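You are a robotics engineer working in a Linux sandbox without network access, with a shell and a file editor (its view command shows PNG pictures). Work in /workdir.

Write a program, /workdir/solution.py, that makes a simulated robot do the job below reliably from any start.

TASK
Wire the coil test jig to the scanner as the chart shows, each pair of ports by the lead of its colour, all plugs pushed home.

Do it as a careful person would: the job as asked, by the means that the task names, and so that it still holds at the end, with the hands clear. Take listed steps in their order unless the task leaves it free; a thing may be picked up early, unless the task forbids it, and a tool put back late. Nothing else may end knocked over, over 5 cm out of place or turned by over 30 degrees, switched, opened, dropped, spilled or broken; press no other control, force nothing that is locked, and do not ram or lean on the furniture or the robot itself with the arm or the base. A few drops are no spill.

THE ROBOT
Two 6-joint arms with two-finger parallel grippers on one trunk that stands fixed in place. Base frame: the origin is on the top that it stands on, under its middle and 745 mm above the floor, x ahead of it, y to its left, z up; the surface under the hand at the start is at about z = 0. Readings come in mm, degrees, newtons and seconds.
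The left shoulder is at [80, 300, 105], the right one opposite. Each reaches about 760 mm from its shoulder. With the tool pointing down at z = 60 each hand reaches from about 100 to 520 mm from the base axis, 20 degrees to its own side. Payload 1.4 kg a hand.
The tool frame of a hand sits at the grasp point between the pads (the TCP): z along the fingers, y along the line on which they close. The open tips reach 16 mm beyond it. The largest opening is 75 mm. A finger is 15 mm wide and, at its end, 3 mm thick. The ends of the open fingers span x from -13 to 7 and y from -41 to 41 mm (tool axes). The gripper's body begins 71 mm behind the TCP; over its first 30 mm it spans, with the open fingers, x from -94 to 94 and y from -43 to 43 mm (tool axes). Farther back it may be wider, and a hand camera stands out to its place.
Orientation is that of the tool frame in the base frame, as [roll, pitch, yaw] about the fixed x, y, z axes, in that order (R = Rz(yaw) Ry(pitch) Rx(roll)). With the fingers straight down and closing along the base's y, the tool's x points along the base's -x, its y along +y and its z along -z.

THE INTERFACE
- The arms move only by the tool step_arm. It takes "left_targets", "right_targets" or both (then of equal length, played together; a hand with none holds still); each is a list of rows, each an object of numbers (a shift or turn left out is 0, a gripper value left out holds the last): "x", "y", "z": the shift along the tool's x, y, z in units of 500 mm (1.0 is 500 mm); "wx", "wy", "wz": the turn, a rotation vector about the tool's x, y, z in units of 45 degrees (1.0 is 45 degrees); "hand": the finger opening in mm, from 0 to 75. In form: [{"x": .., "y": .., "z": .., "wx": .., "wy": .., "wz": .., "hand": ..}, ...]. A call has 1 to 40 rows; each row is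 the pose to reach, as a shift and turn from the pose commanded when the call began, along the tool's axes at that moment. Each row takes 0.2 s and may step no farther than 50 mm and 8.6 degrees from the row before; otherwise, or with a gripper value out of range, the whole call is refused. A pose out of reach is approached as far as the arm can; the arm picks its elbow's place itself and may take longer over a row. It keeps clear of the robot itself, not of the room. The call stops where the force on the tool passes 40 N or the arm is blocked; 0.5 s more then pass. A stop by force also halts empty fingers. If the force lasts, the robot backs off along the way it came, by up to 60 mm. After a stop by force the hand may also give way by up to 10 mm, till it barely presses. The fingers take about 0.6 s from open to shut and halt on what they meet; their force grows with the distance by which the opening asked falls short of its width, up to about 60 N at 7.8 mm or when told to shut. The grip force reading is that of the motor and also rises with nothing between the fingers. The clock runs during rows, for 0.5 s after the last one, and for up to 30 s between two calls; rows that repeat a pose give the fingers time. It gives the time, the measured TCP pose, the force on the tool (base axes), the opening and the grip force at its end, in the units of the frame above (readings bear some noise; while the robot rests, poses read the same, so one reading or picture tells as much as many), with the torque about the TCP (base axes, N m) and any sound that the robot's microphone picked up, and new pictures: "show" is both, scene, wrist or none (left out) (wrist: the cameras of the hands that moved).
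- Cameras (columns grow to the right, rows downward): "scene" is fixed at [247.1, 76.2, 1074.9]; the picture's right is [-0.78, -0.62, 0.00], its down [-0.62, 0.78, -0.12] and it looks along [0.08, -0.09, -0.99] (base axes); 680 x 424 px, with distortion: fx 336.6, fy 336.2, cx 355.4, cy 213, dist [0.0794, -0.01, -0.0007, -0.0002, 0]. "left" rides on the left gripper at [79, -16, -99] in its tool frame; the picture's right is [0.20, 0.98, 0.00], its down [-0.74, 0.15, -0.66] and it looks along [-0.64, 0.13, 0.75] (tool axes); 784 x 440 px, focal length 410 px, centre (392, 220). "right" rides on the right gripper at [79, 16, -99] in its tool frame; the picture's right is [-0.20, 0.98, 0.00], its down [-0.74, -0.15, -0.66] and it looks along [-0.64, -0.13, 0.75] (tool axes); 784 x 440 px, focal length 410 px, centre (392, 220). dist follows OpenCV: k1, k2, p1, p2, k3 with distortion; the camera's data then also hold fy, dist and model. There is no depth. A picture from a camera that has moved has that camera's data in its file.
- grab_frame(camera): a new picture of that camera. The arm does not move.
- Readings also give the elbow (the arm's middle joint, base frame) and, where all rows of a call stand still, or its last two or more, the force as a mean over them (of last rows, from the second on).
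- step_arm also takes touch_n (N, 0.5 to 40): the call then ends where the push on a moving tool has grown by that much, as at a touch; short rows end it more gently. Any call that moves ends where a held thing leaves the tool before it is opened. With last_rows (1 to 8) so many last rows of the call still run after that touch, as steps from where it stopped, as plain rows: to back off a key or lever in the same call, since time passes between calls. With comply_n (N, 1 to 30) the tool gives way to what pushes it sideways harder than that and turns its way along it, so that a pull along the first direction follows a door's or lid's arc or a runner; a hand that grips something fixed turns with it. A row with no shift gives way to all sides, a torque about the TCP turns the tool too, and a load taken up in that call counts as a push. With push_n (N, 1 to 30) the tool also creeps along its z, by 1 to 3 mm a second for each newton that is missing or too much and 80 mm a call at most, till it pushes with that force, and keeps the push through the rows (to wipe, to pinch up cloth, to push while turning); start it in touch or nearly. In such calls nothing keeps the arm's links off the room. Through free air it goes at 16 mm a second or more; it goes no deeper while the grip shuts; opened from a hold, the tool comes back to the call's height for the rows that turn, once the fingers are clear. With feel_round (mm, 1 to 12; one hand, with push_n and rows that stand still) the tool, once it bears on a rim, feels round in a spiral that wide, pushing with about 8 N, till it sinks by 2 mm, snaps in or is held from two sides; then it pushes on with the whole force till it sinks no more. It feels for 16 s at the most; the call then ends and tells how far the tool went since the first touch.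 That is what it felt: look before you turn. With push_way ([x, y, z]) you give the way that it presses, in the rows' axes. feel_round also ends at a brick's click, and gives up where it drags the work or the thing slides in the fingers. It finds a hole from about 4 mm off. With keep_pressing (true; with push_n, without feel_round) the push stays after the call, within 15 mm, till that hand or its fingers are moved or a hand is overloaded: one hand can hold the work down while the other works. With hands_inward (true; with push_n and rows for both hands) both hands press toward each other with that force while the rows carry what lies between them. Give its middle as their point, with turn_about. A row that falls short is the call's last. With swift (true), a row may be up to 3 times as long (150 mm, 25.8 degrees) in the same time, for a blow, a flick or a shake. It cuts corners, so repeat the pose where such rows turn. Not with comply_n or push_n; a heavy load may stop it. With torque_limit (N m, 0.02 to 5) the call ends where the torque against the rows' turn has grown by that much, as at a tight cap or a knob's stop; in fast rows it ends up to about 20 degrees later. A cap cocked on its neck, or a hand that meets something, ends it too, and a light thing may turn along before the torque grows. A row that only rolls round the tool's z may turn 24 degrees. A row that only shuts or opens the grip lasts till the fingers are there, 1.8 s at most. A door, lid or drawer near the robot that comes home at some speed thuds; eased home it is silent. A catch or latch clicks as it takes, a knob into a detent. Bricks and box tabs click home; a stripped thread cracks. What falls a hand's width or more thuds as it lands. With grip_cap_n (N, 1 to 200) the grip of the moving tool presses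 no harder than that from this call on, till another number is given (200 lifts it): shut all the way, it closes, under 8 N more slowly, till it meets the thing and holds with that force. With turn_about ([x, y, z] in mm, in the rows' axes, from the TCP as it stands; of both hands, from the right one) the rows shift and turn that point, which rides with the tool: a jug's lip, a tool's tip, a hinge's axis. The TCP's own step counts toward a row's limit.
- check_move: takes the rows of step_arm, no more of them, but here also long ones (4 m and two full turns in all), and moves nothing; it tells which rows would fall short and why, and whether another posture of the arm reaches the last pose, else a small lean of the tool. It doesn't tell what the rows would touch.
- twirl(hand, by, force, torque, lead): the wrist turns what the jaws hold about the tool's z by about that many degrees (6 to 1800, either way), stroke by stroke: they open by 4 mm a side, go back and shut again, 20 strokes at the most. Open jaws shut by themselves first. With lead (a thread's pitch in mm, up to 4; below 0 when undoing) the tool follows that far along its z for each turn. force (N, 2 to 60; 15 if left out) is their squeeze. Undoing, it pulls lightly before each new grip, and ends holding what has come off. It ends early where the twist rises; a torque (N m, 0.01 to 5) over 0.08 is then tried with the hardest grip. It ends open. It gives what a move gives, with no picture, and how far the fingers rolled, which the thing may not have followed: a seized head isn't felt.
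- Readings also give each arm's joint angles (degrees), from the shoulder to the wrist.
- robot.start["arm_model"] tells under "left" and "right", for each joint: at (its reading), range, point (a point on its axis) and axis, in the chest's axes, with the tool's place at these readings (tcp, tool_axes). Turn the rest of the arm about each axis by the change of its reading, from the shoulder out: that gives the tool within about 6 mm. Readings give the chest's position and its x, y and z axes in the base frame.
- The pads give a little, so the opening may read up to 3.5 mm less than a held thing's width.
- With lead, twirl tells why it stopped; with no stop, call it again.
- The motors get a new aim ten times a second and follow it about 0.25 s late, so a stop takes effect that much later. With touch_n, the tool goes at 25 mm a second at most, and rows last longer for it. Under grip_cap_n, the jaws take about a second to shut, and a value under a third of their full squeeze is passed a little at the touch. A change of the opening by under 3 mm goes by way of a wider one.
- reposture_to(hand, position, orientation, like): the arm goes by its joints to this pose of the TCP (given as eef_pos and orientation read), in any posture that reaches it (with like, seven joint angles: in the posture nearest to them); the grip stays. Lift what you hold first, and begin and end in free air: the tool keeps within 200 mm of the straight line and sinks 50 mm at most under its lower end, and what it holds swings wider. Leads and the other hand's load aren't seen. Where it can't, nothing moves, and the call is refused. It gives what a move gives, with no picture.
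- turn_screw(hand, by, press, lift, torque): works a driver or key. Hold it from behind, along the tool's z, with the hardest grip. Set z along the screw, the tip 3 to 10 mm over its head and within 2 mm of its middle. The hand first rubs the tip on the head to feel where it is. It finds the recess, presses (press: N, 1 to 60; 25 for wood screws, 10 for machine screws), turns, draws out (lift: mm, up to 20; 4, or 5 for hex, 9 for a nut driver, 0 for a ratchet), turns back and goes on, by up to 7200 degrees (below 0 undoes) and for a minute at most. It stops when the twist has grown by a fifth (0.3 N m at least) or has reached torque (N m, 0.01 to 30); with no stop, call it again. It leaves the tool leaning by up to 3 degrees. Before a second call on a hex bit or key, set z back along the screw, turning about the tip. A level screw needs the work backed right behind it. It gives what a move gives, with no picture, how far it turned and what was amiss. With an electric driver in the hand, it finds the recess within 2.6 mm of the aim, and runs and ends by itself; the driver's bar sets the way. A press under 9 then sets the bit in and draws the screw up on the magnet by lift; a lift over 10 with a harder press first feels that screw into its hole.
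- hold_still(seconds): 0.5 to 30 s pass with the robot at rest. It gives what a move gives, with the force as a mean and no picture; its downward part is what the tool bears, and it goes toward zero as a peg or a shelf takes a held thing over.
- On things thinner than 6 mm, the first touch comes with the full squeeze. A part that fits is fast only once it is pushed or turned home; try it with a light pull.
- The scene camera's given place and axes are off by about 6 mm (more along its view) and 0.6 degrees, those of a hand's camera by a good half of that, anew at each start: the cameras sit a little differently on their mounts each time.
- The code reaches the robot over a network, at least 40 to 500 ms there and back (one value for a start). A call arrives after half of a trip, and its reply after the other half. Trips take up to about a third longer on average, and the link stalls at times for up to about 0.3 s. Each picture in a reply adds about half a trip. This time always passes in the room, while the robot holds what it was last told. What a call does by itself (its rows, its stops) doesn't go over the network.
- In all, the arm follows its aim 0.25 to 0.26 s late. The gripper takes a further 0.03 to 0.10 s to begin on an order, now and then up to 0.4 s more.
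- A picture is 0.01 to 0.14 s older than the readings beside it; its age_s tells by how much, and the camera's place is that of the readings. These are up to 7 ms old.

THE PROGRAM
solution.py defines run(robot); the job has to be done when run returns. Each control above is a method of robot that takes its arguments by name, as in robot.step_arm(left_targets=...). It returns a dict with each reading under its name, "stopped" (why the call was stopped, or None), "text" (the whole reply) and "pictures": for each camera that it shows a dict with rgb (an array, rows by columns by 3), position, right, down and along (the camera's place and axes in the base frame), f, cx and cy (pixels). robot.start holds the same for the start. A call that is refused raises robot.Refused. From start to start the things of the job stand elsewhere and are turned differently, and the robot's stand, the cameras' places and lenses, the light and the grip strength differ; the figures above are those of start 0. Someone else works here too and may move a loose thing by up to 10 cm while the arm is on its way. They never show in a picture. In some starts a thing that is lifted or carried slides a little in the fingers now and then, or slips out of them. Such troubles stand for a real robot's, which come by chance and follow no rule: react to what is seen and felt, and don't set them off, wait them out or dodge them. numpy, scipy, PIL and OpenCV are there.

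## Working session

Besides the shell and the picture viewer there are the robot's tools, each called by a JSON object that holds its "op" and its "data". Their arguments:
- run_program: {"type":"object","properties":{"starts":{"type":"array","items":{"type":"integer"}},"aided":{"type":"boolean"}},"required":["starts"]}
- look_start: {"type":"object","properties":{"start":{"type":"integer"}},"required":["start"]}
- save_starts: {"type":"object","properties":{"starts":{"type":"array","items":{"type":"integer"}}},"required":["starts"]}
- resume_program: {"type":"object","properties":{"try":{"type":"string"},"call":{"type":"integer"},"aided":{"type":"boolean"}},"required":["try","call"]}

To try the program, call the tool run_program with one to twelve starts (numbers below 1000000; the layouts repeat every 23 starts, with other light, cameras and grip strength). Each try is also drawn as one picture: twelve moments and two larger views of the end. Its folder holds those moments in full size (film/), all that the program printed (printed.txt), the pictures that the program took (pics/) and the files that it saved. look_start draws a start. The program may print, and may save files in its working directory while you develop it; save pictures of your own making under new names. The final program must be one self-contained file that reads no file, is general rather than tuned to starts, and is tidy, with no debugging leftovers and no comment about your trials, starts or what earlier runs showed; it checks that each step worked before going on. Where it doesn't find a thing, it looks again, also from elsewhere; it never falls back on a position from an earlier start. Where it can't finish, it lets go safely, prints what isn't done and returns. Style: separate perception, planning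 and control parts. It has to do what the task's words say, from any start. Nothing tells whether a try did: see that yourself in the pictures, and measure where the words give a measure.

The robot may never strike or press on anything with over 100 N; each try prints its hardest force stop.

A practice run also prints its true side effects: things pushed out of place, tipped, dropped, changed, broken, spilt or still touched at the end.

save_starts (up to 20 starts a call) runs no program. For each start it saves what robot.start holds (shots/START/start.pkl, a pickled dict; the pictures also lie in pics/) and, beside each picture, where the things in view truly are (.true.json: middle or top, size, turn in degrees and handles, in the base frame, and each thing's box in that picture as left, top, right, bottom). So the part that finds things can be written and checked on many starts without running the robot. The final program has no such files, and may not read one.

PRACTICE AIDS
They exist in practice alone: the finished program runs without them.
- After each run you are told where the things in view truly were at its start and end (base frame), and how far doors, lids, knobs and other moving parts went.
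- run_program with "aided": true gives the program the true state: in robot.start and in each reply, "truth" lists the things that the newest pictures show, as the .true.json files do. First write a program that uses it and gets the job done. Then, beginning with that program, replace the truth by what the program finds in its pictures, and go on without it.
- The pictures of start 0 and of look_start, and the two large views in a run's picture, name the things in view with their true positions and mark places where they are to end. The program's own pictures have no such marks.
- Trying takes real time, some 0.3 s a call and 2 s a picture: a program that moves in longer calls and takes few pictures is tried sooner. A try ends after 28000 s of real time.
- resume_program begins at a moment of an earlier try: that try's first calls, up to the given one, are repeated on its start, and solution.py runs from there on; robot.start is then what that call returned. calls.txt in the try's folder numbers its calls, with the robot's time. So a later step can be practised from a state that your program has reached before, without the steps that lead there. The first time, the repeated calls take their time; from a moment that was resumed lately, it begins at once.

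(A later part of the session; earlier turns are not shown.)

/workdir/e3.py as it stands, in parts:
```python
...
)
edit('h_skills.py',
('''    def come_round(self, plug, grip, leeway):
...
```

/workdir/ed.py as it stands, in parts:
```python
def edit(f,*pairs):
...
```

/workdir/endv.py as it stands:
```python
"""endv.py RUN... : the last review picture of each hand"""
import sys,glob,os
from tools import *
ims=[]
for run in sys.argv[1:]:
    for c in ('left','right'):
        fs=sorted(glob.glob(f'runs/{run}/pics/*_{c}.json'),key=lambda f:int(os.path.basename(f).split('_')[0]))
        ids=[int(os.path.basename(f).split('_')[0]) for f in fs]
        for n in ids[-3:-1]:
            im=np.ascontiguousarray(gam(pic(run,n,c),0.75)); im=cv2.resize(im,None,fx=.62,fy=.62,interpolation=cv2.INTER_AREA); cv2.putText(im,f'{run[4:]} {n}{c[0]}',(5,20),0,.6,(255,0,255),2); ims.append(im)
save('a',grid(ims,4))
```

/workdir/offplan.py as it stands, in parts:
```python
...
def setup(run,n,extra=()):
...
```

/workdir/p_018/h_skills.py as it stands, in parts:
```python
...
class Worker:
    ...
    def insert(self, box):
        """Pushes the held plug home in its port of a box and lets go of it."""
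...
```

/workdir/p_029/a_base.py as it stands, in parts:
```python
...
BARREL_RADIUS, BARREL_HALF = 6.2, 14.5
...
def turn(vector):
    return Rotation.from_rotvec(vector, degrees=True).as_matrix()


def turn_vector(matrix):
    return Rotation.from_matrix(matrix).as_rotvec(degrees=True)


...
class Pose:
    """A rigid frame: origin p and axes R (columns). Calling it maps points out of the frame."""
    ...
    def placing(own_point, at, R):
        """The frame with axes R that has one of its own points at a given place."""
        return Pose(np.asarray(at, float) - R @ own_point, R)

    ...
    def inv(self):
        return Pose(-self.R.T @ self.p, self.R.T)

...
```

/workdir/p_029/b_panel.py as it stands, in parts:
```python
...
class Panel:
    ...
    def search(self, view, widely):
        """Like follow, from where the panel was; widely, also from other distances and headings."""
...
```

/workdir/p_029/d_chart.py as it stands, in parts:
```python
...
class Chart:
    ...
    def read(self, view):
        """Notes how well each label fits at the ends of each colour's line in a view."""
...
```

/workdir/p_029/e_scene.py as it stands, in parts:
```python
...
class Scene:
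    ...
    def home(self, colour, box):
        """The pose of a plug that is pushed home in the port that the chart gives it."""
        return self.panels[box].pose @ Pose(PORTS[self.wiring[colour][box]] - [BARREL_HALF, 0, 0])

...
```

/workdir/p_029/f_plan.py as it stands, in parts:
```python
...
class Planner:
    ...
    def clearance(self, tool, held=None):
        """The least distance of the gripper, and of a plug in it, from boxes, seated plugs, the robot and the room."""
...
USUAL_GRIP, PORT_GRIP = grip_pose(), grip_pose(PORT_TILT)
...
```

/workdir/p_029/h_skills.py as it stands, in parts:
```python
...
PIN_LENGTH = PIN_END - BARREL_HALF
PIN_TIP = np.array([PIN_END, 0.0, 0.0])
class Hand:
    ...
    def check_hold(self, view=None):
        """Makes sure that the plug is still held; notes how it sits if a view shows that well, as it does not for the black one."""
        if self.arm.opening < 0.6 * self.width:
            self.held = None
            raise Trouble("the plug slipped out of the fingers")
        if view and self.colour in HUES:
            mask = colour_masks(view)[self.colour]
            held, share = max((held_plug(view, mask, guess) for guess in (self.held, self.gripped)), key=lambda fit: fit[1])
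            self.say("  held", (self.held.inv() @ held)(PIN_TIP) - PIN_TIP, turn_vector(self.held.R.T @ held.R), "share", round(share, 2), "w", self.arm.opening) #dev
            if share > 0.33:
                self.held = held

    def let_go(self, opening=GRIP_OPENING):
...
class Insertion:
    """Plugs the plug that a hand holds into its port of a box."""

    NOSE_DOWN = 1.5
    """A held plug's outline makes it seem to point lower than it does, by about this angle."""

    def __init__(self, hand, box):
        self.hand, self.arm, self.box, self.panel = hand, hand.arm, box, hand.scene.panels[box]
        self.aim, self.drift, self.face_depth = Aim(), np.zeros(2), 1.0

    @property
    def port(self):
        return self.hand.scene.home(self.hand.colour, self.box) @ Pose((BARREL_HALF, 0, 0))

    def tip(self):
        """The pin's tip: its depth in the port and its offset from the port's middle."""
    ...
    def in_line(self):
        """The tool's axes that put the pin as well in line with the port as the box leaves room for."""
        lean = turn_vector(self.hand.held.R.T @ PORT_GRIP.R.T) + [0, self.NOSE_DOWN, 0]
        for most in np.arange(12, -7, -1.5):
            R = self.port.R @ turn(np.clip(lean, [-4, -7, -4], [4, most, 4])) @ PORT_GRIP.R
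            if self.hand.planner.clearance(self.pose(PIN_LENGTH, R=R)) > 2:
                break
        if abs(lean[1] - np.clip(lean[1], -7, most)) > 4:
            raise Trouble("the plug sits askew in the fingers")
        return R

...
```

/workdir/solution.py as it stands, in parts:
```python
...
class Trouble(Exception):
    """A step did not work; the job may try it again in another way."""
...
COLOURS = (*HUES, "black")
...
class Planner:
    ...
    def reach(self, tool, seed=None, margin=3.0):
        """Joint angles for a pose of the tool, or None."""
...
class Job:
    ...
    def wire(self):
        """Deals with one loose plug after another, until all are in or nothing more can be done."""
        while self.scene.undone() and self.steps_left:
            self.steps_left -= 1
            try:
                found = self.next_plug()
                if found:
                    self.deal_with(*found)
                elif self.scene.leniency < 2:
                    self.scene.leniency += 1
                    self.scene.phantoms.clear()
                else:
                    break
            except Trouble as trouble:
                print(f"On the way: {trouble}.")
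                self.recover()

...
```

View /workdir/v/a.png

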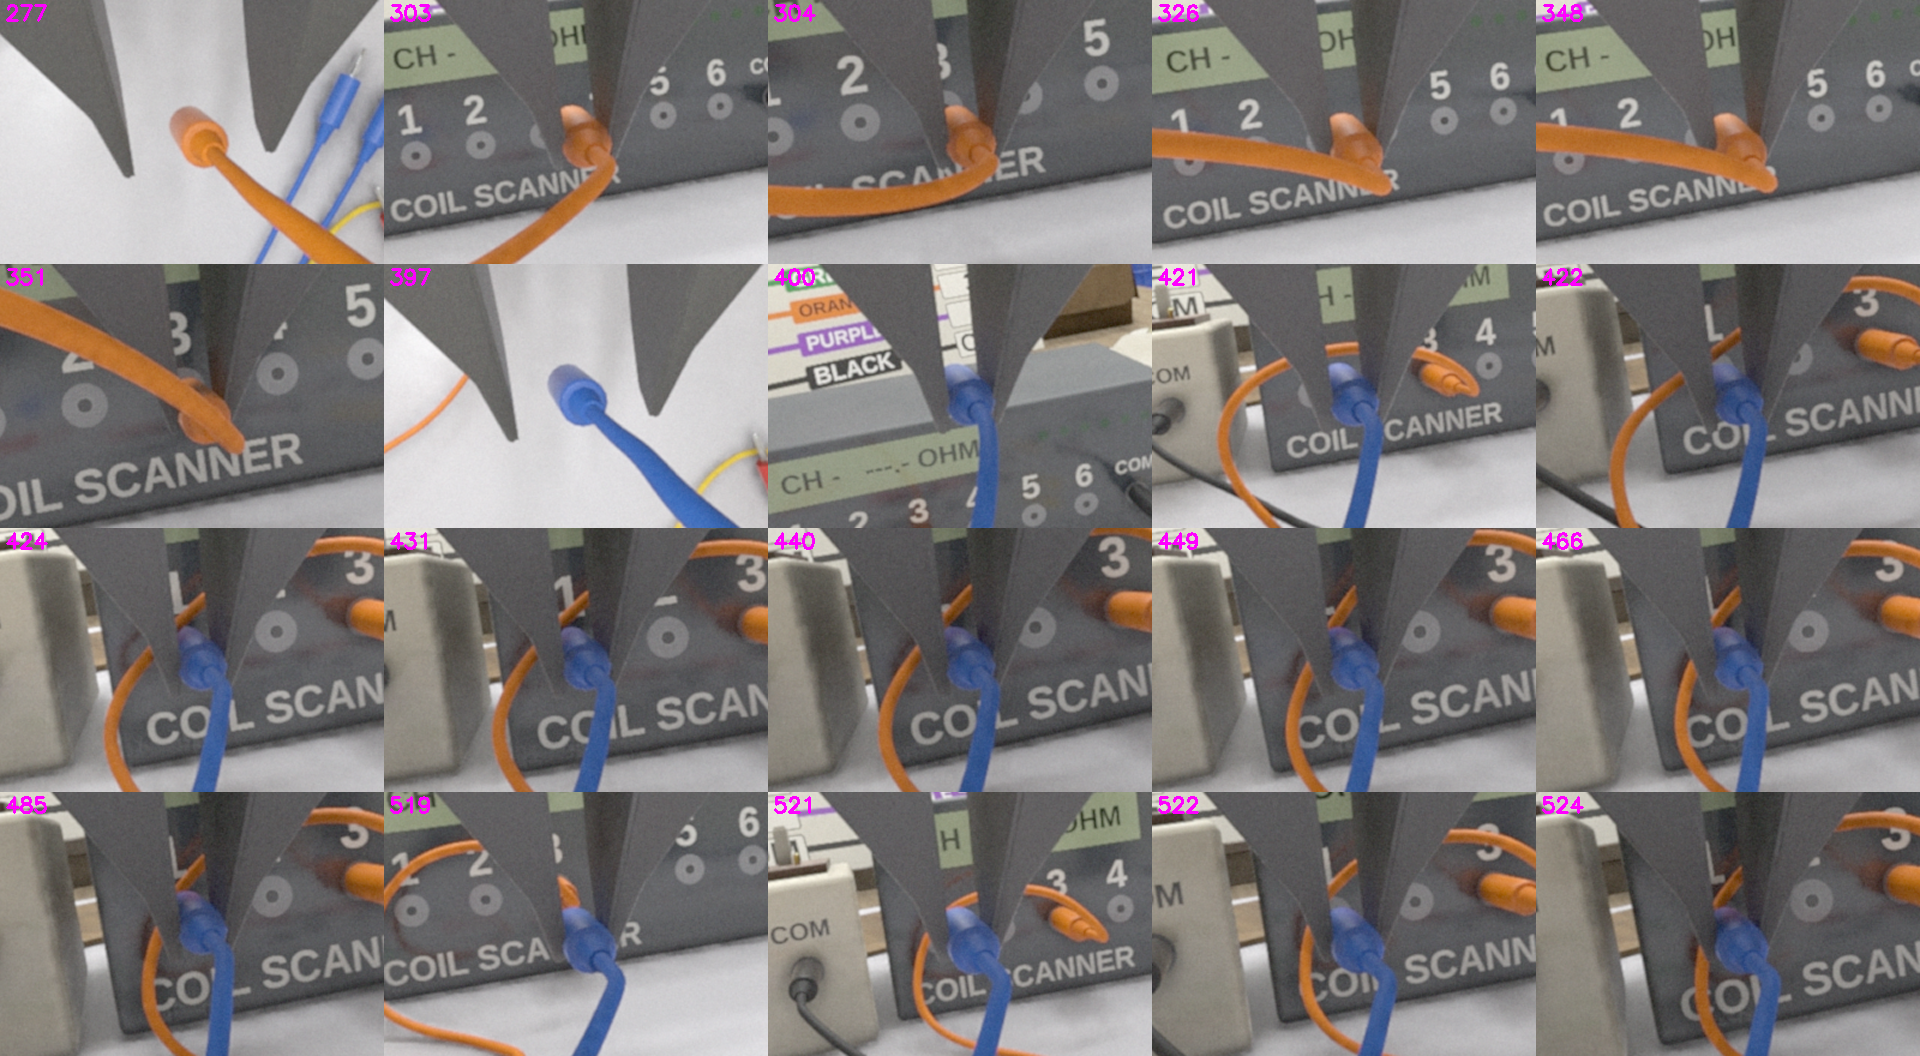

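```bash
cd /workdir; export OMP_NUM_THREADS=1; python - <<'E'
import re,glob,numpy as np
rows=[]
for f in sorted(glob.glob('runs/02[457]*/dev.txt')):
    L=open(f).read().split('\n')
    for i,l in enumerate(L):
        m=re.search(r'#(\d+) (\w)\s+held \[(.*?)\] \[(.*?)\] share ([\d.]+)',l)
        if m:
            d=np.array(m[3].split(),float); a=np.array(m[4].split(),float); s=float(m[5])
            out=next((x for x in L[i+1:i+60] if re.search('SEATED|MISSED|askew|TROUBLE|step ',x)),'')
            out=re.search('SEATED|MISSED|askew|TROUBLE|step |$',out)[0]
            rows.append((f[5:-8],int(m[1]),m[2],d[0],d[2],a[1],s,out))
import collections
print(collections.Counter(r[6] for r in rows))
for s in (0.3,0.4,0.5,0.6,0.7,0.8):
    a=[abs(r[5]) for r in rows if r[6]==s]
    if a: print(s,len(a),np.percentile(a,[50,90,100]).round(1))
for r in rows:
    if abs(r[5])>4.5 or abs(r[4])>3.5: print(r)
E
python - <<'E'
import sys; sys.path.insert(0,'/workdir/p'); sys.path.insert(0,'/workdir')
import os; os.chdir('/workdir')
from offplan import *
sc,S,V=setup('027_start24',0)
print(PIN_LENGTH)
for c in ('blue','orange','black'):
  for box,h in (('scanner','right'),('jig','left')):
    port=sc.home(c,box)@Pose((BARREL_HALF,0,0)); held=USUAL_GRIP.inv(); out=[]
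    for lean in (12,9,6,3,0,-3,-6):
        R=port.R@turn([0,lean,0])@PORT_GRIP.R
        out.append(round(S.planners[h].clearance(Pose.placing(held(PIN_TIP),port([PIN_LENGTH,0,0]),R)),1))
    print(c,box,[float(x) for x in out],'usual lean',(turn_vector(held.R.T@PORT_GRIP.R.T)+[0,1.5,0]).round(1))
E
```

```text
Counter({0.6: 221, 0.5: 153, 0.7: 108, 0.4: 64, 0.3: 7, 0.2: 2, 0.8: 1})
0.3 7 [1.7 4.7 6.7]
0.4 64 [ 0.6  3.6 12.7]
0.5 153 [0.4 1.5 5.6]
0.6 221 [0.2 1.1 9.9]
0.7 108 [ 0.2  0.6 11.2]
0.8 1 [0.8 0.8 0.8]
('024_start12', 263, 'r', np.float64(0.2), np.float64(4.2), np.float64(-5.4), 0.4, 'askew')
('024_start12', 279, 'r', np.float64(0.2), np.float64(5.4), np.float64(-9.8), 0.4, 'MISSED')
('024_start16', 540, 'l', np.float64(-0.5), np.float64(-0.5), np.float64(4.8), 0.5, 'step ')
('024_start3', 203, 'r', np.float64(-4.2), np.float64(7.8), np.float64(-8.2), 0.4, 'askew')
('024_start3', 218, 'r', np.float64(-6.3), np.float64(-0.8), np.float64(4.6), 0.7, 'SEATED')
('024_start3', 419, 'l', np.float64(0.6), np.float64(-3.5), np.float64(6.4), 0.7, 'SEATED')
('025_start1', 226, 'r', np.float64(2.1), np.float64(-5.4), np.float64(8.6), 0.6, 'TROUBLE')
('025_start1', 315, 'l', np.float64(5.9), np.float64(-4.6), np.float64(5.5), 0.5, 'askew')
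('025_start12', 350, 'l', np.float64(-0.4), np.float64(3.5), np.float64(-6.7), 0.3, 'SEATED')
('025_start12', 406, 'r', np.float64(3.1), np.float64(1.3), np.float64(-5.8), 0.2, 'SEATED')
('025_start12', 561, 'l', np.float64(-0.3), np.float64(-3.5), np.float64(6.1), 0.6, 'SEATED')
('025_start12', 612, 'r', np.float64(0.3), np.float64(9.2), np.float64(-12.7), 0.4, 'askew')
('027_start24', 532, 'r', np.float64(0.8), np.float64(4.1), np.float64(-5.6), 0.4, 'SEATED')
('027_start35', 21, 'r', np.float64(7.2), np.float64(5.5), np.float64(-9.7), 0.6, 'step ')
('027_start35', 35, 'l', np.float64(-1.4), np.float64(-2.7), np.float64(5.6), 0.5, 'step ')
('027_start42', 373, 'l', np.float64(-2.8), np.float64(-8.2), np.float64(11.2), 0.7, 'MISSED')
('027_start42', 414, 'l', np.float64(-1.4), np.float64(8.1), np.float64(-9.9), 0.6, 'MISSED')
17.0
blue scanner [-1.0, -0.1, 3.6, 6.8, 9.9, 13.5, 14.2] usual lean [ 0. -1.  0.]
blue jig [5.5, 7.2, 9.3, 11.7, 14.0, 14.2, 14.2] usual lean [ 0. -1.  0.]
orange scanner [-1.0, -0.1, 3.6, 6.8, 9.9, 13.5, 14.2] usual lean [ 0. -1.  0.]
orange jig [5.5, 7.2, 9.3, 11.7, 14.0, 14.2, 14.2] usual lean [ 0. -1.  0.]
black scanner [-1.0, -0.1, 3.6, 6.8, 9.9, 13.5, 14.2] usual lean [ 0. -1.  0.]
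black jig [5.5, 7.2, 9.3, 11.7, 14.0, 14.2, 14.2] usual lean [ 0. -1.  0.]
```

```bash
cd /workdir; export OMP_NUM_THREADS=1; python - <<'E'
from ed import edit
edit('h_skills.py',
 ('''            if share > 0.33:
                self.held = held
''','''            turned = np.linalg.norm(turn_vector(self.gripped.R.T @ held.R))
            if share > (0.33 if turned < 4.5 else 0.55):
                self.held = held
'''),
 ('''notes how it sits if a view shows that well, as it does not for the black one."""''','''notes how it sits if a view shows that well, as it does not for the black one.
        That it has turned in the fingers is believed only from a clear view, since its own cable often hides it in part."""'''),
 ('np.clip(lean, [-4, -7, -4], [4, most, 4])','np.clip(lean, [-4, self.FLATTEST, -4], [4, most, 4])'),
 ('np.clip(lean[1], -7, most)','np.clip(lean[1], self.FLATTEST, most)'),
 ('''by about this angle."""
''','''by about this angle."""
    FLATTEST = -11.0
    """The lean of the tool down to which its camera stays clear of the cables on the table."""
'''))
E
python - <<'E'
import sys; sys.path.insert(0,'/workdir/p'); sys.path.insert(0,'/workdir')
from offplan import *
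for run in ('027_start24','027_start35','027_start42'):
  sc,S,V=setup(run,0)
  for box,h in (('scanner','right'),('jig','left')):
    out=[]
    for c in COLOURS:
        port=sc.home(c,box)@Pose((BARREL_HALF,0,0)); P=S.planners[h]
        held=Pose(USUAL_GRIP.inv().p,PORT_GRIP.R.T@turn([0,-12.5,0]))
        lean=turn_vector(held.R.T@PORT_GRIP.R.T)+[0,1.5,0]
        for sign in (1,):
            held=Pose(USUAL_GRIP.inv().p,PORT_GRIP.R.T@turn([0,12.5,0])); lean=turn_vector(held.R.T@PORT_GRIP.R.T)+[0,1.5,0]
            R=port.R@turn(lean)@PORT_GRIP.R
            ps=[Pose.placing(held(PIN_TIP),port([d,0,z]),R) for d,z in ((17,0),(-32,3),(-70,28),(-95,28))]
            out.append((''.join('+' if P.reach(p) is not None else '-' for p in ps),int(ps[0](P.points[-8:])[:,2].min())))
    print(run,box,lean.round(1),out)
E
python lint.py; python build.py; cp solution.py final_031.py; cp -r p p_031; diff final_029.py final_031.py; head -22 solution.py
```

```text
027_start24 scanner [  0. -11.   0.] [('++++', 27), ('++++', 27), ('++++', 27), ('++++', 27), ('++++', 27), ('++++', 27), ('++++', 27)]
027_start24 jig [  0. -11.   0.] [('++++', 27), ('++++', 27), ('++++', 27), ('++++', 27), ('++++', 27), ('++++', 27), ('++++', 27)]
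027_start35 scanner [  0. -11.   0.] [('++++', 27), ('++++', 27), ('++++', 27), ('++++', 27), ('++++', 27), ('++++', 27), ('++++', 27)]
027_start35 jig [  0. -11.   0.] [('++++', 27), ('++++', 27), ('++++', 27), ('++++', 27), ('++++', 27), ('++++', 27), ('++++', 27)]
027_start42 scanner [  0. -11.   0.] [('++++', 27), ('++++', 27), ('++++', 27), ('++++', 27), ('++++', 27), ('++++', 27), ('++++', 27)]
027_start42 jig [  0. -11.   0.] [('++++', 27), ('++++', 27), ('++++', 27), ('++++', 27), ('++++', 27), ('++++', 27), ('++++', 27)]
unknown attrs {'hold_still', 'Refused', 'reposture_to', 'grab_frame', 'step_arm'}
unused []
2381 lines
1834c1834,1835
<         """Makes sure that the plug is still held; notes how it sits if a view shows that well, as it does not for the black one."""
---
>         """Makes sure that the plug is still held; notes how it sits if a view shows that well, as it does not for the black one.
>         That it has turned in the fingers is believed only from a clear view, since its own cable often hides it in part."""
1841c1842,1843
<             if share > 0.33:
---
>             turned = np.linalg.norm(turn_vector(self.gripped.R.T @ held.R))
>             if share > (0.33 if turned < 4.5 else 0.55):
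1993a1996,1997
>     FLATTEST = -11.0
>     """The lean of the tool down to which its camera stays clear of the cables on the table."""
2014c2018
<             R = self.port.R @ turn(np.clip(lean, [-4, -7, -4], [4, most, 4])) @ PORT_GRIP.R
---
>             R = self.port.R @ turn(np.clip(lean, [-4, self.FLATTEST, -4], [4, most, 4])) @ PORT_GRIP.R
2017c2021
<         if abs(lean[1] - np.clip(lean[1], -7, most)) > 4:
---
>         if abs(lean[1] - np.clip(lean[1], self.FLATTEST, most)) > 4:
"""Wires the coil test jig to the scanner as the wiring chart shows.

Parts: geometry, perception, planning, control and the job. Lengths are in mm, angles in
degrees and forces in N; places are in the base frame unless a name says otherwise.
"""
import collections
import contextlib
import itertools

import cv2
import numpy as np
from scipy.optimize import linear_sum_assignment
from scipy.spatial.transform import Rotation

cv2.setNumThreads(1)

HANDS = ("left", "right")
SIDE = {"left": 1, "right": -1}

# A plug, along its axis from the middle of the barrel toward the pin.
BARREL_RADIUS, BARREL_HALF = 6.2, 14.5
CONE_END, PIN_END = -24.5, 31.5
```

```bash
cd /workdir; python - <<'E'
s=open('final_031.py').read()
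a="            self.steps_left -= 1\n"
assert s.count(a)==1
s=s.replace(a,a+"            if time.time() - BEGUN > 4800: raise Trouble('the trial is out of real time')\n").replace("import itertools\n","import itertools\nimport time; BEGUN = time.time()\n",1)
open('solution.py','w').write(s)
E
diff final_031.py solution.py; python -c "import solution"
```

```text
8a9
> import time; BEGUN = time.time()
2322a2324
>             if time.time() - BEGUN > 4800: raise Trouble('the trial is out of real time')
```

{"op": "run_program", "data": {"starts": [36,37,38]}}

```text
start 36: the program ran to its end; ended at 1674 s after 841 calls; force stops 0; side effects: none; picture: runs/031_start36/film.png
truly, at the start (base frame, mm): coil scanner middle [497.0, -110.0, 58.0], turned -90.0 degrees; red lead middle [213.0, -113.0, 2.0]; red plug middle [283.0, 13.0, 6.0], turned 93.0 degrees; red plug middle [306.0, -3.0, 6.0], turned -21.0 degrees; yellow lead middle [443.0, -324.0, 2.0]; yellow plug middle [364.0, -204.0, 6.0], turned 43.0 degrees; yellow plug middle [389.0, -191.0, 6.0], turned -156.0 degrees; blue lead middle [199.0, 249.0, 3.0]; blue plug middle [154.0, 113.0, 6.0], turned 158.0 degrees; blue plug middle [129.0, 125.0, 6.0], turned 158.0 degrees; green lead middle [344.0, 218.0, 6.0]; green plug middle [400.0, 87.0, 6.0], turned 3.0 degrees; green plug middle [373.0, 80.0, 6.0], turned 14.0 degrees; orange lead middle [228.0, 268.0, 5.0]; orange plug middle [258.0, 127.0, 6.0], turned -175.0 degrees; orange plug middle [230.0, 125.0, 6.0], turned -178.0 degrees
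truly, at the end (base frame, mm): coil scanner middle [498.0, -110.0, 58.0], turned -90.0 degrees; red lead middle [320.0, 105.0, 18.0]; red plug middle [435.0, -42.0, 42.0], turned 90.0 degrees; red plug middle [433.0, 269.0, 42.0], turned 96.0 degrees; yellow lead middle [334.0, 60.0, 15.0]; yellow plug middle [435.0, -110.0, 42.0], turned 85.0 degrees; yellow plug middle [435.0, 235.0, 42.0], turned -153.0 degrees; blue lead middle [305.0, 96.0, 18.0]; blue plug middle [437.0, 202.0, 42.0], turned -80.0 degrees; blue plug middle [434.0, -8.0, 42.0], turned -90.0 degrees; green lead middle [346.0, -11.0, 21.0]; green plug middle [438.0, 167.0, 42.0], turned 94.0 degrees; green plug middle [435.0, -178.0, 42.0], turned 90.0 degrees; orange lead middle [344.0, 31.0, 18.0]; orange plug middle [441.0, 134.0, 42.0], turned -83.0 degrees; orange plug middle [435.0, -76.0, 42.0], turned 93.0 degrees
The left hand takes the green lead to put it aside.
The left hand takes the purple lead to put it aside.
The right hand takes the red lead to put it aside.
The left hand takes the orange lead to plug it in.
The orange lead has snapped into the jig.
The orange lead has snapped into the scanner.
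The left hand takes the blue lead to plug it in.
That did not work: another cable is caught in the fingers.
The right hand takes the yellow lead to lay a plug down better.
The right hand takes the yellow lead to plug it in.
The yellow lead has snapped into the scanner.
The yellow lead has snapped into the jig.
The right hand takes the red lead to plug it in.
The red lead has snapped into the scanner.
The red lead has snapped into the jig.
The right hand takes the green lead to lay a plug down better.
The right hand takes the green lead to plug it in.
The green lead has snapped into the scanner.
The green lead has snapped into the jig.
The right hand takes the purple lead to draw a plug out.
The left hand takes the purple lead to plug it in.
The purple lead has snapped into the jig.
The purple lead has snapped into the scanner.
The right hand takes the black lead to lay a plug down better.
The right hand takes the black lead to lay a plug down better.
The right hand takes the black lead to plug it in.
The black lead has snapped into the scanner.
The black lead has snapped into the jig.
The left hand takes the blue lead to plug it in.
The blue lead has snapped into the jig.
The blue lead has snapped into the scanner.
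All leads are plugged in as the chart shows.

start 37: the program ran to its end; ended at 1297 s after 670 calls; force stops 0; side effects: none; picture: runs/031_start37/film.png
truly, at the start (base frame, mm): coil scanner middle [497.0, -10.0, 58.0], turned -90.0 degrees; red lead middle [320.0, -35.0, 4.0]; red plug middle [302.0, 110.0, 6.0], turned 3.0 degrees; red plug middle [328.0, 102.0, 6.0], turned 173.0 degrees; yellow lead middle [386.0, -114.0, 4.0]; yellow plug middle [347.0, 27.0, 6.0], turned -165.0 degrees; yellow plug middle [372.0, 20.0, 7.0], turned -159.0 degrees; blue lead middle [243.0, 328.0, 3.0]; blue plug middle [251.0, 187.0, 6.0], turned 3.0 degrees; blue plug middle [224.0, 186.0, 6.0], turned 2.0 degrees; green lead middle [378.0, 383.0, 2.0]; green plug middle [392.0, 240.0, 6.0], turned -173.0 degrees; green plug middle [364.0, 240.0, 6.0], turned -3.0 degrees; orange lead middle [215.0, 335.0, 3.0]; orange plug middle [192.0, 195.0, 6.0], turned 167.0 degrees; orange plug middle [164.0, 201.0, 6.0], turned -18.0 degrees
truly, at the end (base frame, mm): coil scanner middle [498.0, -10.0, 58.0], turned -90.0 degrees; red lead middle [309.0, 210.0, 22.0]; red plug middle [435.0, 58.0, 42.0], turned 89.0 degrees; yellow lead middle [319.0, 161.0, 27.0]; yellow plug middle [435.0, -10.0, 42.0], turned 90.0 degrees; yellow plug middle [410.0, 342.0, 42.0], turned 95.0 degrees; blue lead middle [297.0, 189.0, 21.0]; blue plug middle [435.0, 92.0, 42.0], turned -90.0 degrees; blue plug middle [413.0, 308.0, 42.0], turned -84.0 degrees; green lead middle [321.0, 95.0, 19.0]; green plug middle [435.0, -78.0, 42.0], turned -90.0 degrees; green plug middle [416.0, 274.0, 42.0], turned -85.0 degrees; orange lead middle [297.0, 127.0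, 17.0]; orange plug middle [418.0, 240.0, 42.0], turned 96.0 degrees; orange plug middle [435.0, 24.0, 42.0], turned 90.0 degrees; purple lead middle [303.0, 72.0, 15.0]
The right hand takes the red lead to put it aside.
The right hand takes the yellow lead to put it aside.
The right hand takes the black lead to plug it in.
The black lead has snapped into the scanner.
The black lead has snapped into the jig.
The left hand takes the blue lead to put it aside.
The left hand takes the green lead to put it aside.
The left hand takes the purple lead to plug it in.
The purple lead has snapped into the jig.
The purple lead has snapped into the scanner.
The right hand takes the orange lead to lay a plug down better.
The left hand takes the orange lead to plug it in.
The orange lead has snapped into the jig.
The orange lead has snapped into the scanner.
The left hand takes the green lead to plug it in.
The green lead has snapped into the jig.
The green lead has snapped into the scanner.
The left hand takes the blue lead to plug it in.
The blue lead has snapped into the jig.
The blue lead has snapped into the scanner.
The right hand takes the red lead to plug it in.
The red lead has snapped into the scanner.
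The red lead has snapped into the jig.
The right hand takes the yellow lead to plug it in.
The yellow lead has snapped into the scanner.
The yellow lead has snapped into the jig.
All leads are plugged in as the chart shows.

start 38: the program ran to its end; ended at 1574 s after 656 calls; force stops 0; side effects: none; picture: runs/031_start38/film.png
truly, at the start (base frame, mm): coil scanner middle [497.0, -160.0, 58.0], turned -90.0 degrees; red lead middle [242.0, -187.0, 5.0]; red plug middle [293.0, -56.0, 6.0], turned 155.0 degrees; red plug middle [319.0, -66.0, 6.0], turned -21.0 degrees; yellow lead middle [400.0, -243.0, 2.0]; yellow plug middle [385.0, -100.0, 6.0], turned 16.0 degrees; yellow plug middle [413.0, -100.0, 6.0], turned 177.0 degrees; blue lead middle [220.0, 170.0, 2.0]; blue plug middle [182.0, 32.0, 6.0], turned 179.0 degrees; blue plug middle [155.0, 43.0, 6.0], turned -24.0 degrees; green lead middle [382.0, 160.0, 2.0]; green plug middle [386.0, 16.0, 6.0], turned -174.0 degrees; green plug middle [358.0, 18.0, 6.0], turned -8.0 degrees; orange lead middle [257.0, 325.0, 3.0]; orange plug middle [289.0, 185.0, 6.0], turned -5.0 degrees; orange plug middle [262.0, 183.0, 6.0], turned 4.0 degrees
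truly, at the end (base frame, mm): coil scanner middle [498.0, -160.0, 58.0], turned -90.0 degrees; red lead middle [325.0, 56.0, 21.0]; red plug middle [435.0, -92.0, 42.0], turned 90.0 degrees; red plug middle [435.0, 222.0, 42.0], turned 90.0 degrees; yellow lead middle [336.0, 13.0, 16.0]; yellow plug middle [435.0, -160.0, 42.0], turned -87.0 degrees; yellow plug middle [435.0, 188.0, 42.0], turned -91.0 degrees; blue lead middle [304.0, 45.0, 23.0]; blue plug middle [435.0, -58.0, 42.0], turned 89.0 degrees; blue plug middle [435.0, 154.0, 42.0], turned 88.0 degrees; green lead middle [328.0, -48.0, 26.0]; green plug middle [434.0, 120.0, 42.0], turned 88.0 degrees; green plug middle [435.0, -228.0, 42.0], turned -99.0 degrees; orange lead middle [337.0, -17.0, 22.0]; orange plug middle [435.0, 86.0, 42.0], turned 88.0 degrees; orange plug middle [435.0, -126.0, 42.0], turned 90.0 degrees
The right hand takes the red lead to put it aside.
The left hand takes the green lead to put it aside.
The right hand takes the yellow lead to put it aside.
The left hand takes the purple lead to plug it in.
The purple lead has snapped into the jig.
The purple lead has snapped into the scanner.
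The left hand takes the orange lead to plug it in.
At the catch: the fingers do not get round the hanging plug.
The orange lead has snapped into the jig.
The orange lead has snapped into the scanner.
The right hand takes the yellow lead to plug it in.
The yellow lead has snapped into the scanner.
The yellow lead has snapped into the jig.
The left hand takes the green lead to plug it in.
The green lead has snapped into the jig.
The green lead has snapped into the scanner.
The right hand takes the red lead to plug it in.
The red lead has snapped into the scanner.
The red lead has snapped into the jig.
The left hand takes the blue lead to plug it in.
The blue lead has snapped into the jig.
The blue lead has snapped into the scanner.
The right hand takes the black lead to lay a plug down better.
The right hand takes the black lead to plug it in.
The black lead has snapped into the scanner.
The black lead has snapped into the jig.
All leads are plugged in as the chart shows.
```

```bash
cd /workdir; cp final_031.py solution.py; diff solution.py runs/031_start36/solution.py; python -c "import solution; print(solution.run)"; grep -nE "open\(|#dev|pickle|BEGUN|truth|sys\.|/workdir|FIXED|LIMIT" solution.py; grep -n "^# [A-Z]" solution.py; tail -12 solution.py; python endv.py 030_start32 030_start33 030_start34 031_start36 031_start37 031_start38; grep -ciE "slipped|left the tool" runs/0{29,30,31}_*/printed.txt
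```

```text
8a9
> import time; BEGUN = time.time()
2322a2324
>             if time.time() - BEGUN > 4800: raise Trouble('the trial is out of real time')
<function run at 0x7fb373f2a3e0>
20:# A plug, along its axis from the middle of the barrel toward the pin.
25:# A front panel. Its frame lies in the middle port, with x into the box and z up.
32:# The gripper, in its tool frame. The toe is the corner of the fingertip that the camera sees.
59:# Geometry
240:# Perception: views
326:# Perception: the two front panels and the calibration of the arms
573:# Perception: plugs and cables
762:# Perception: the chart
832:# Perception: what is known of the table
1015:# Planning
1481:# Control: the arms
1662:# Control: what one arm does with a plug
2142:# The job
        if not self.scene.undone():
            print("All leads are plugged in as the chart shows.")


def run(robot):
    job = Job(robot)
    try:
        job.carry_through()
    except Trouble as trouble:
        print(f"Stopped: {trouble}.")
    finally:
        job.finish()
runs/029_start25/printed.txt:0
runs/029_start27/printed.txt:0
runs/029_start28/printed.txt:0
runs/029_start29/printed.txt:0
runs/030_start30/printed.txt:0
runs/030_start32/printed.txt:0
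runs/030_start33/printed.txt:1
runs/030_start34/printed.txt:0
runs/031_start36/printed.txt:0
runs/031_start37/printed.txt:0
runs/031_start38/printed.txt:0
```

View /workdir/v/a.png

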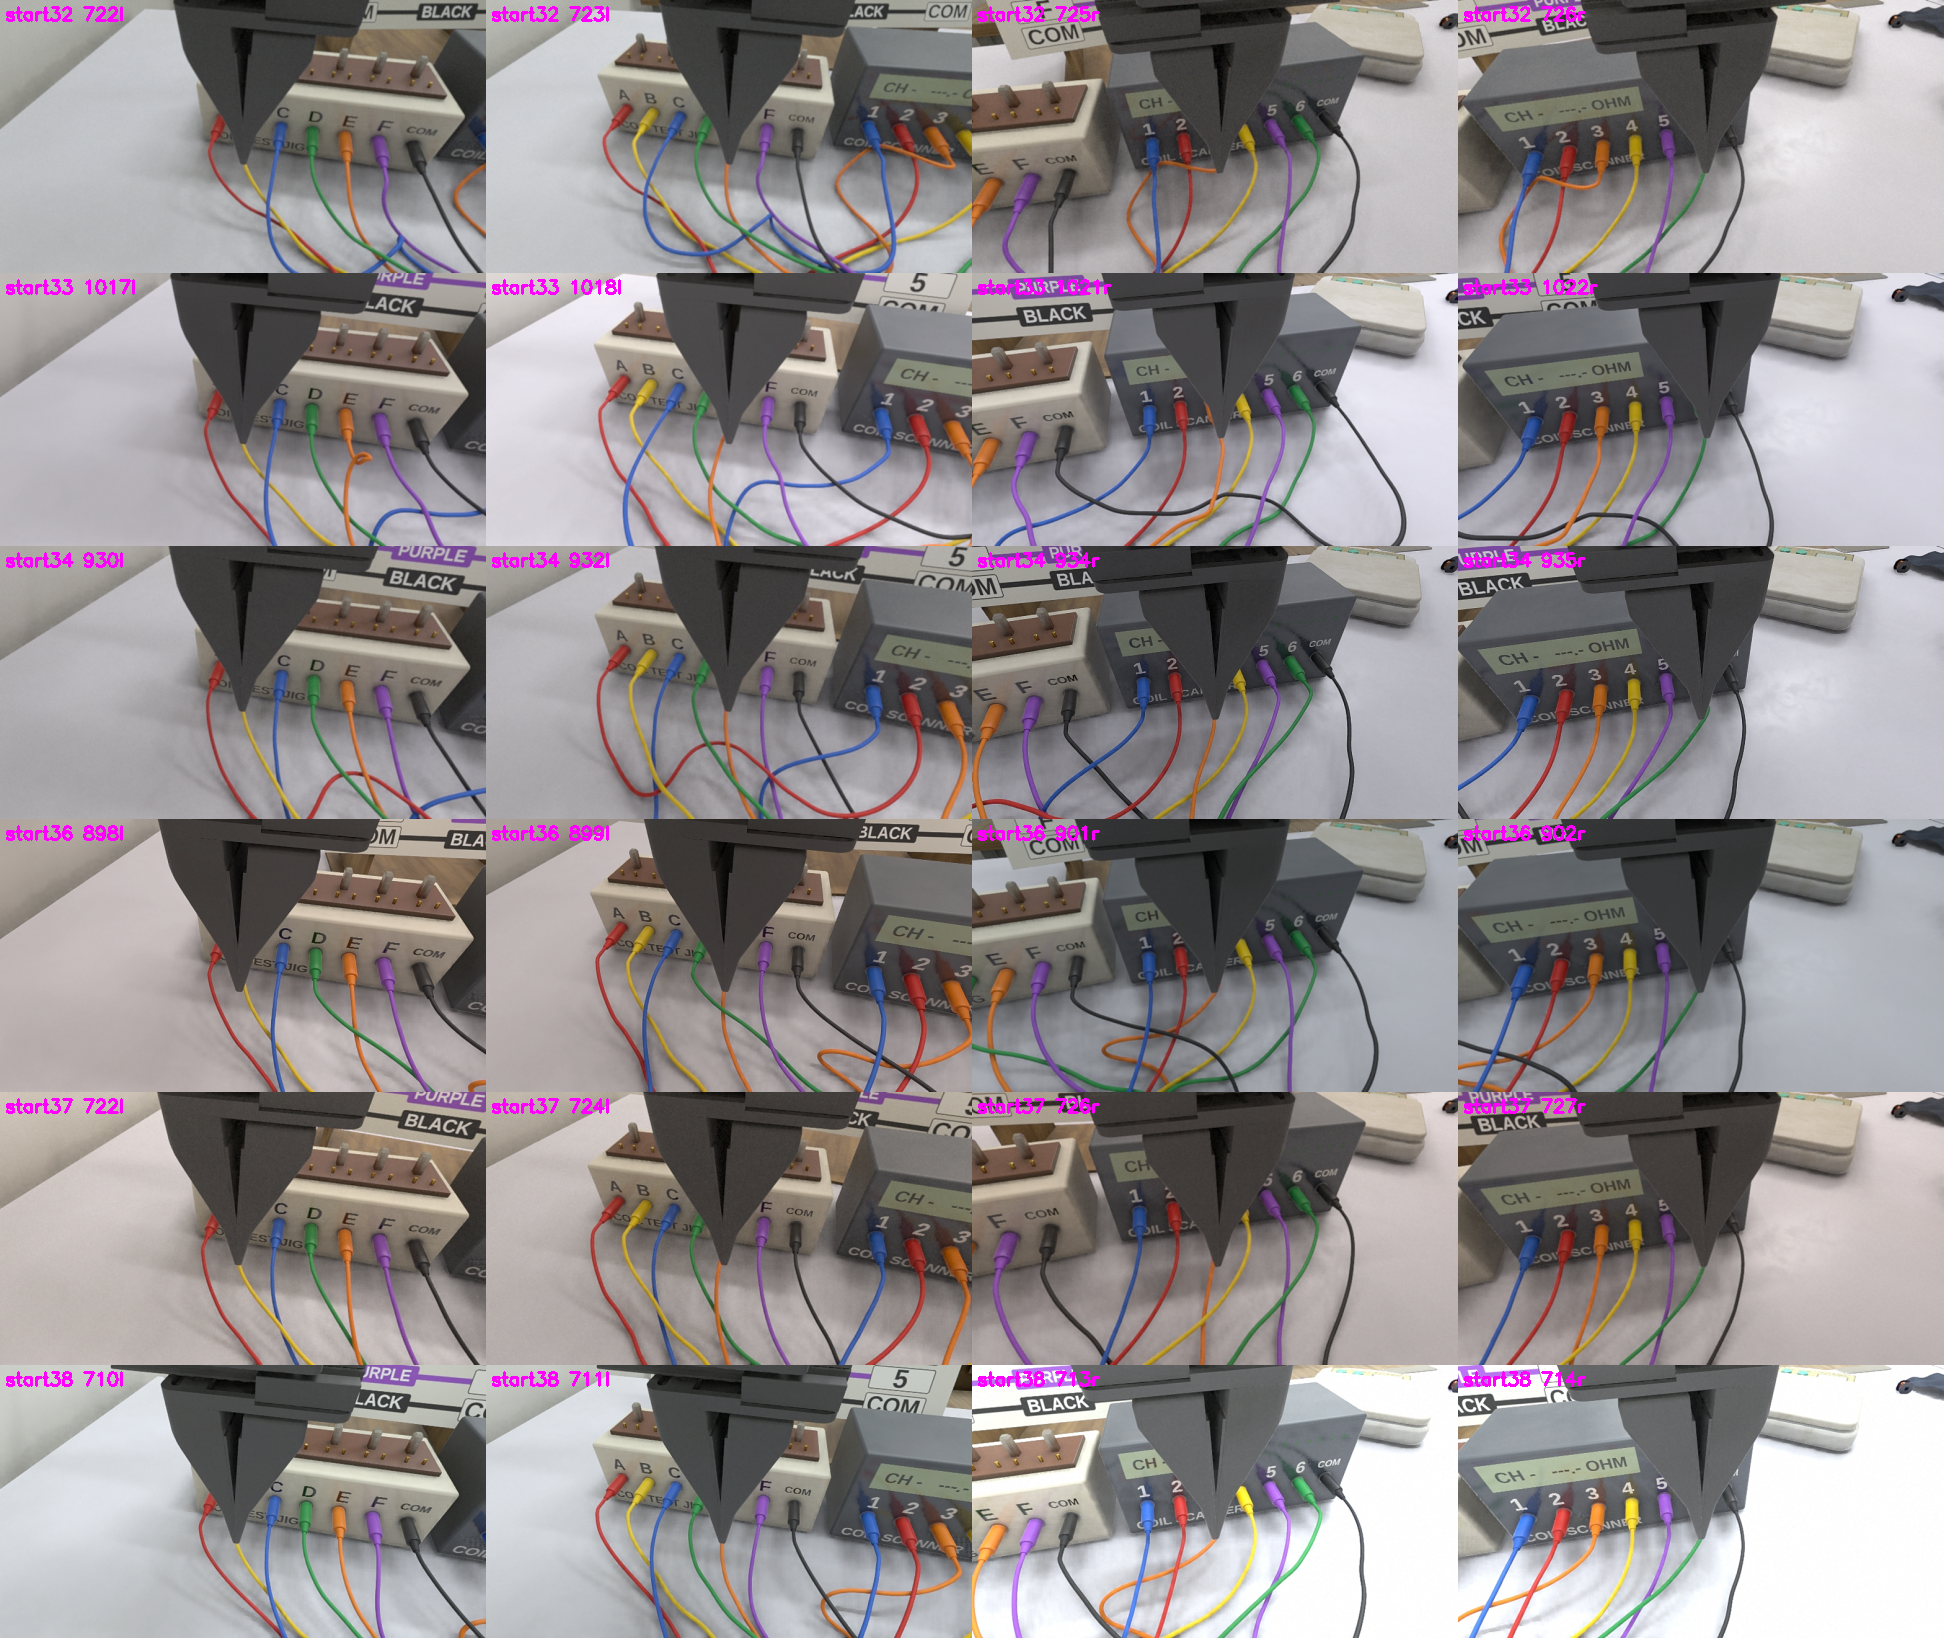

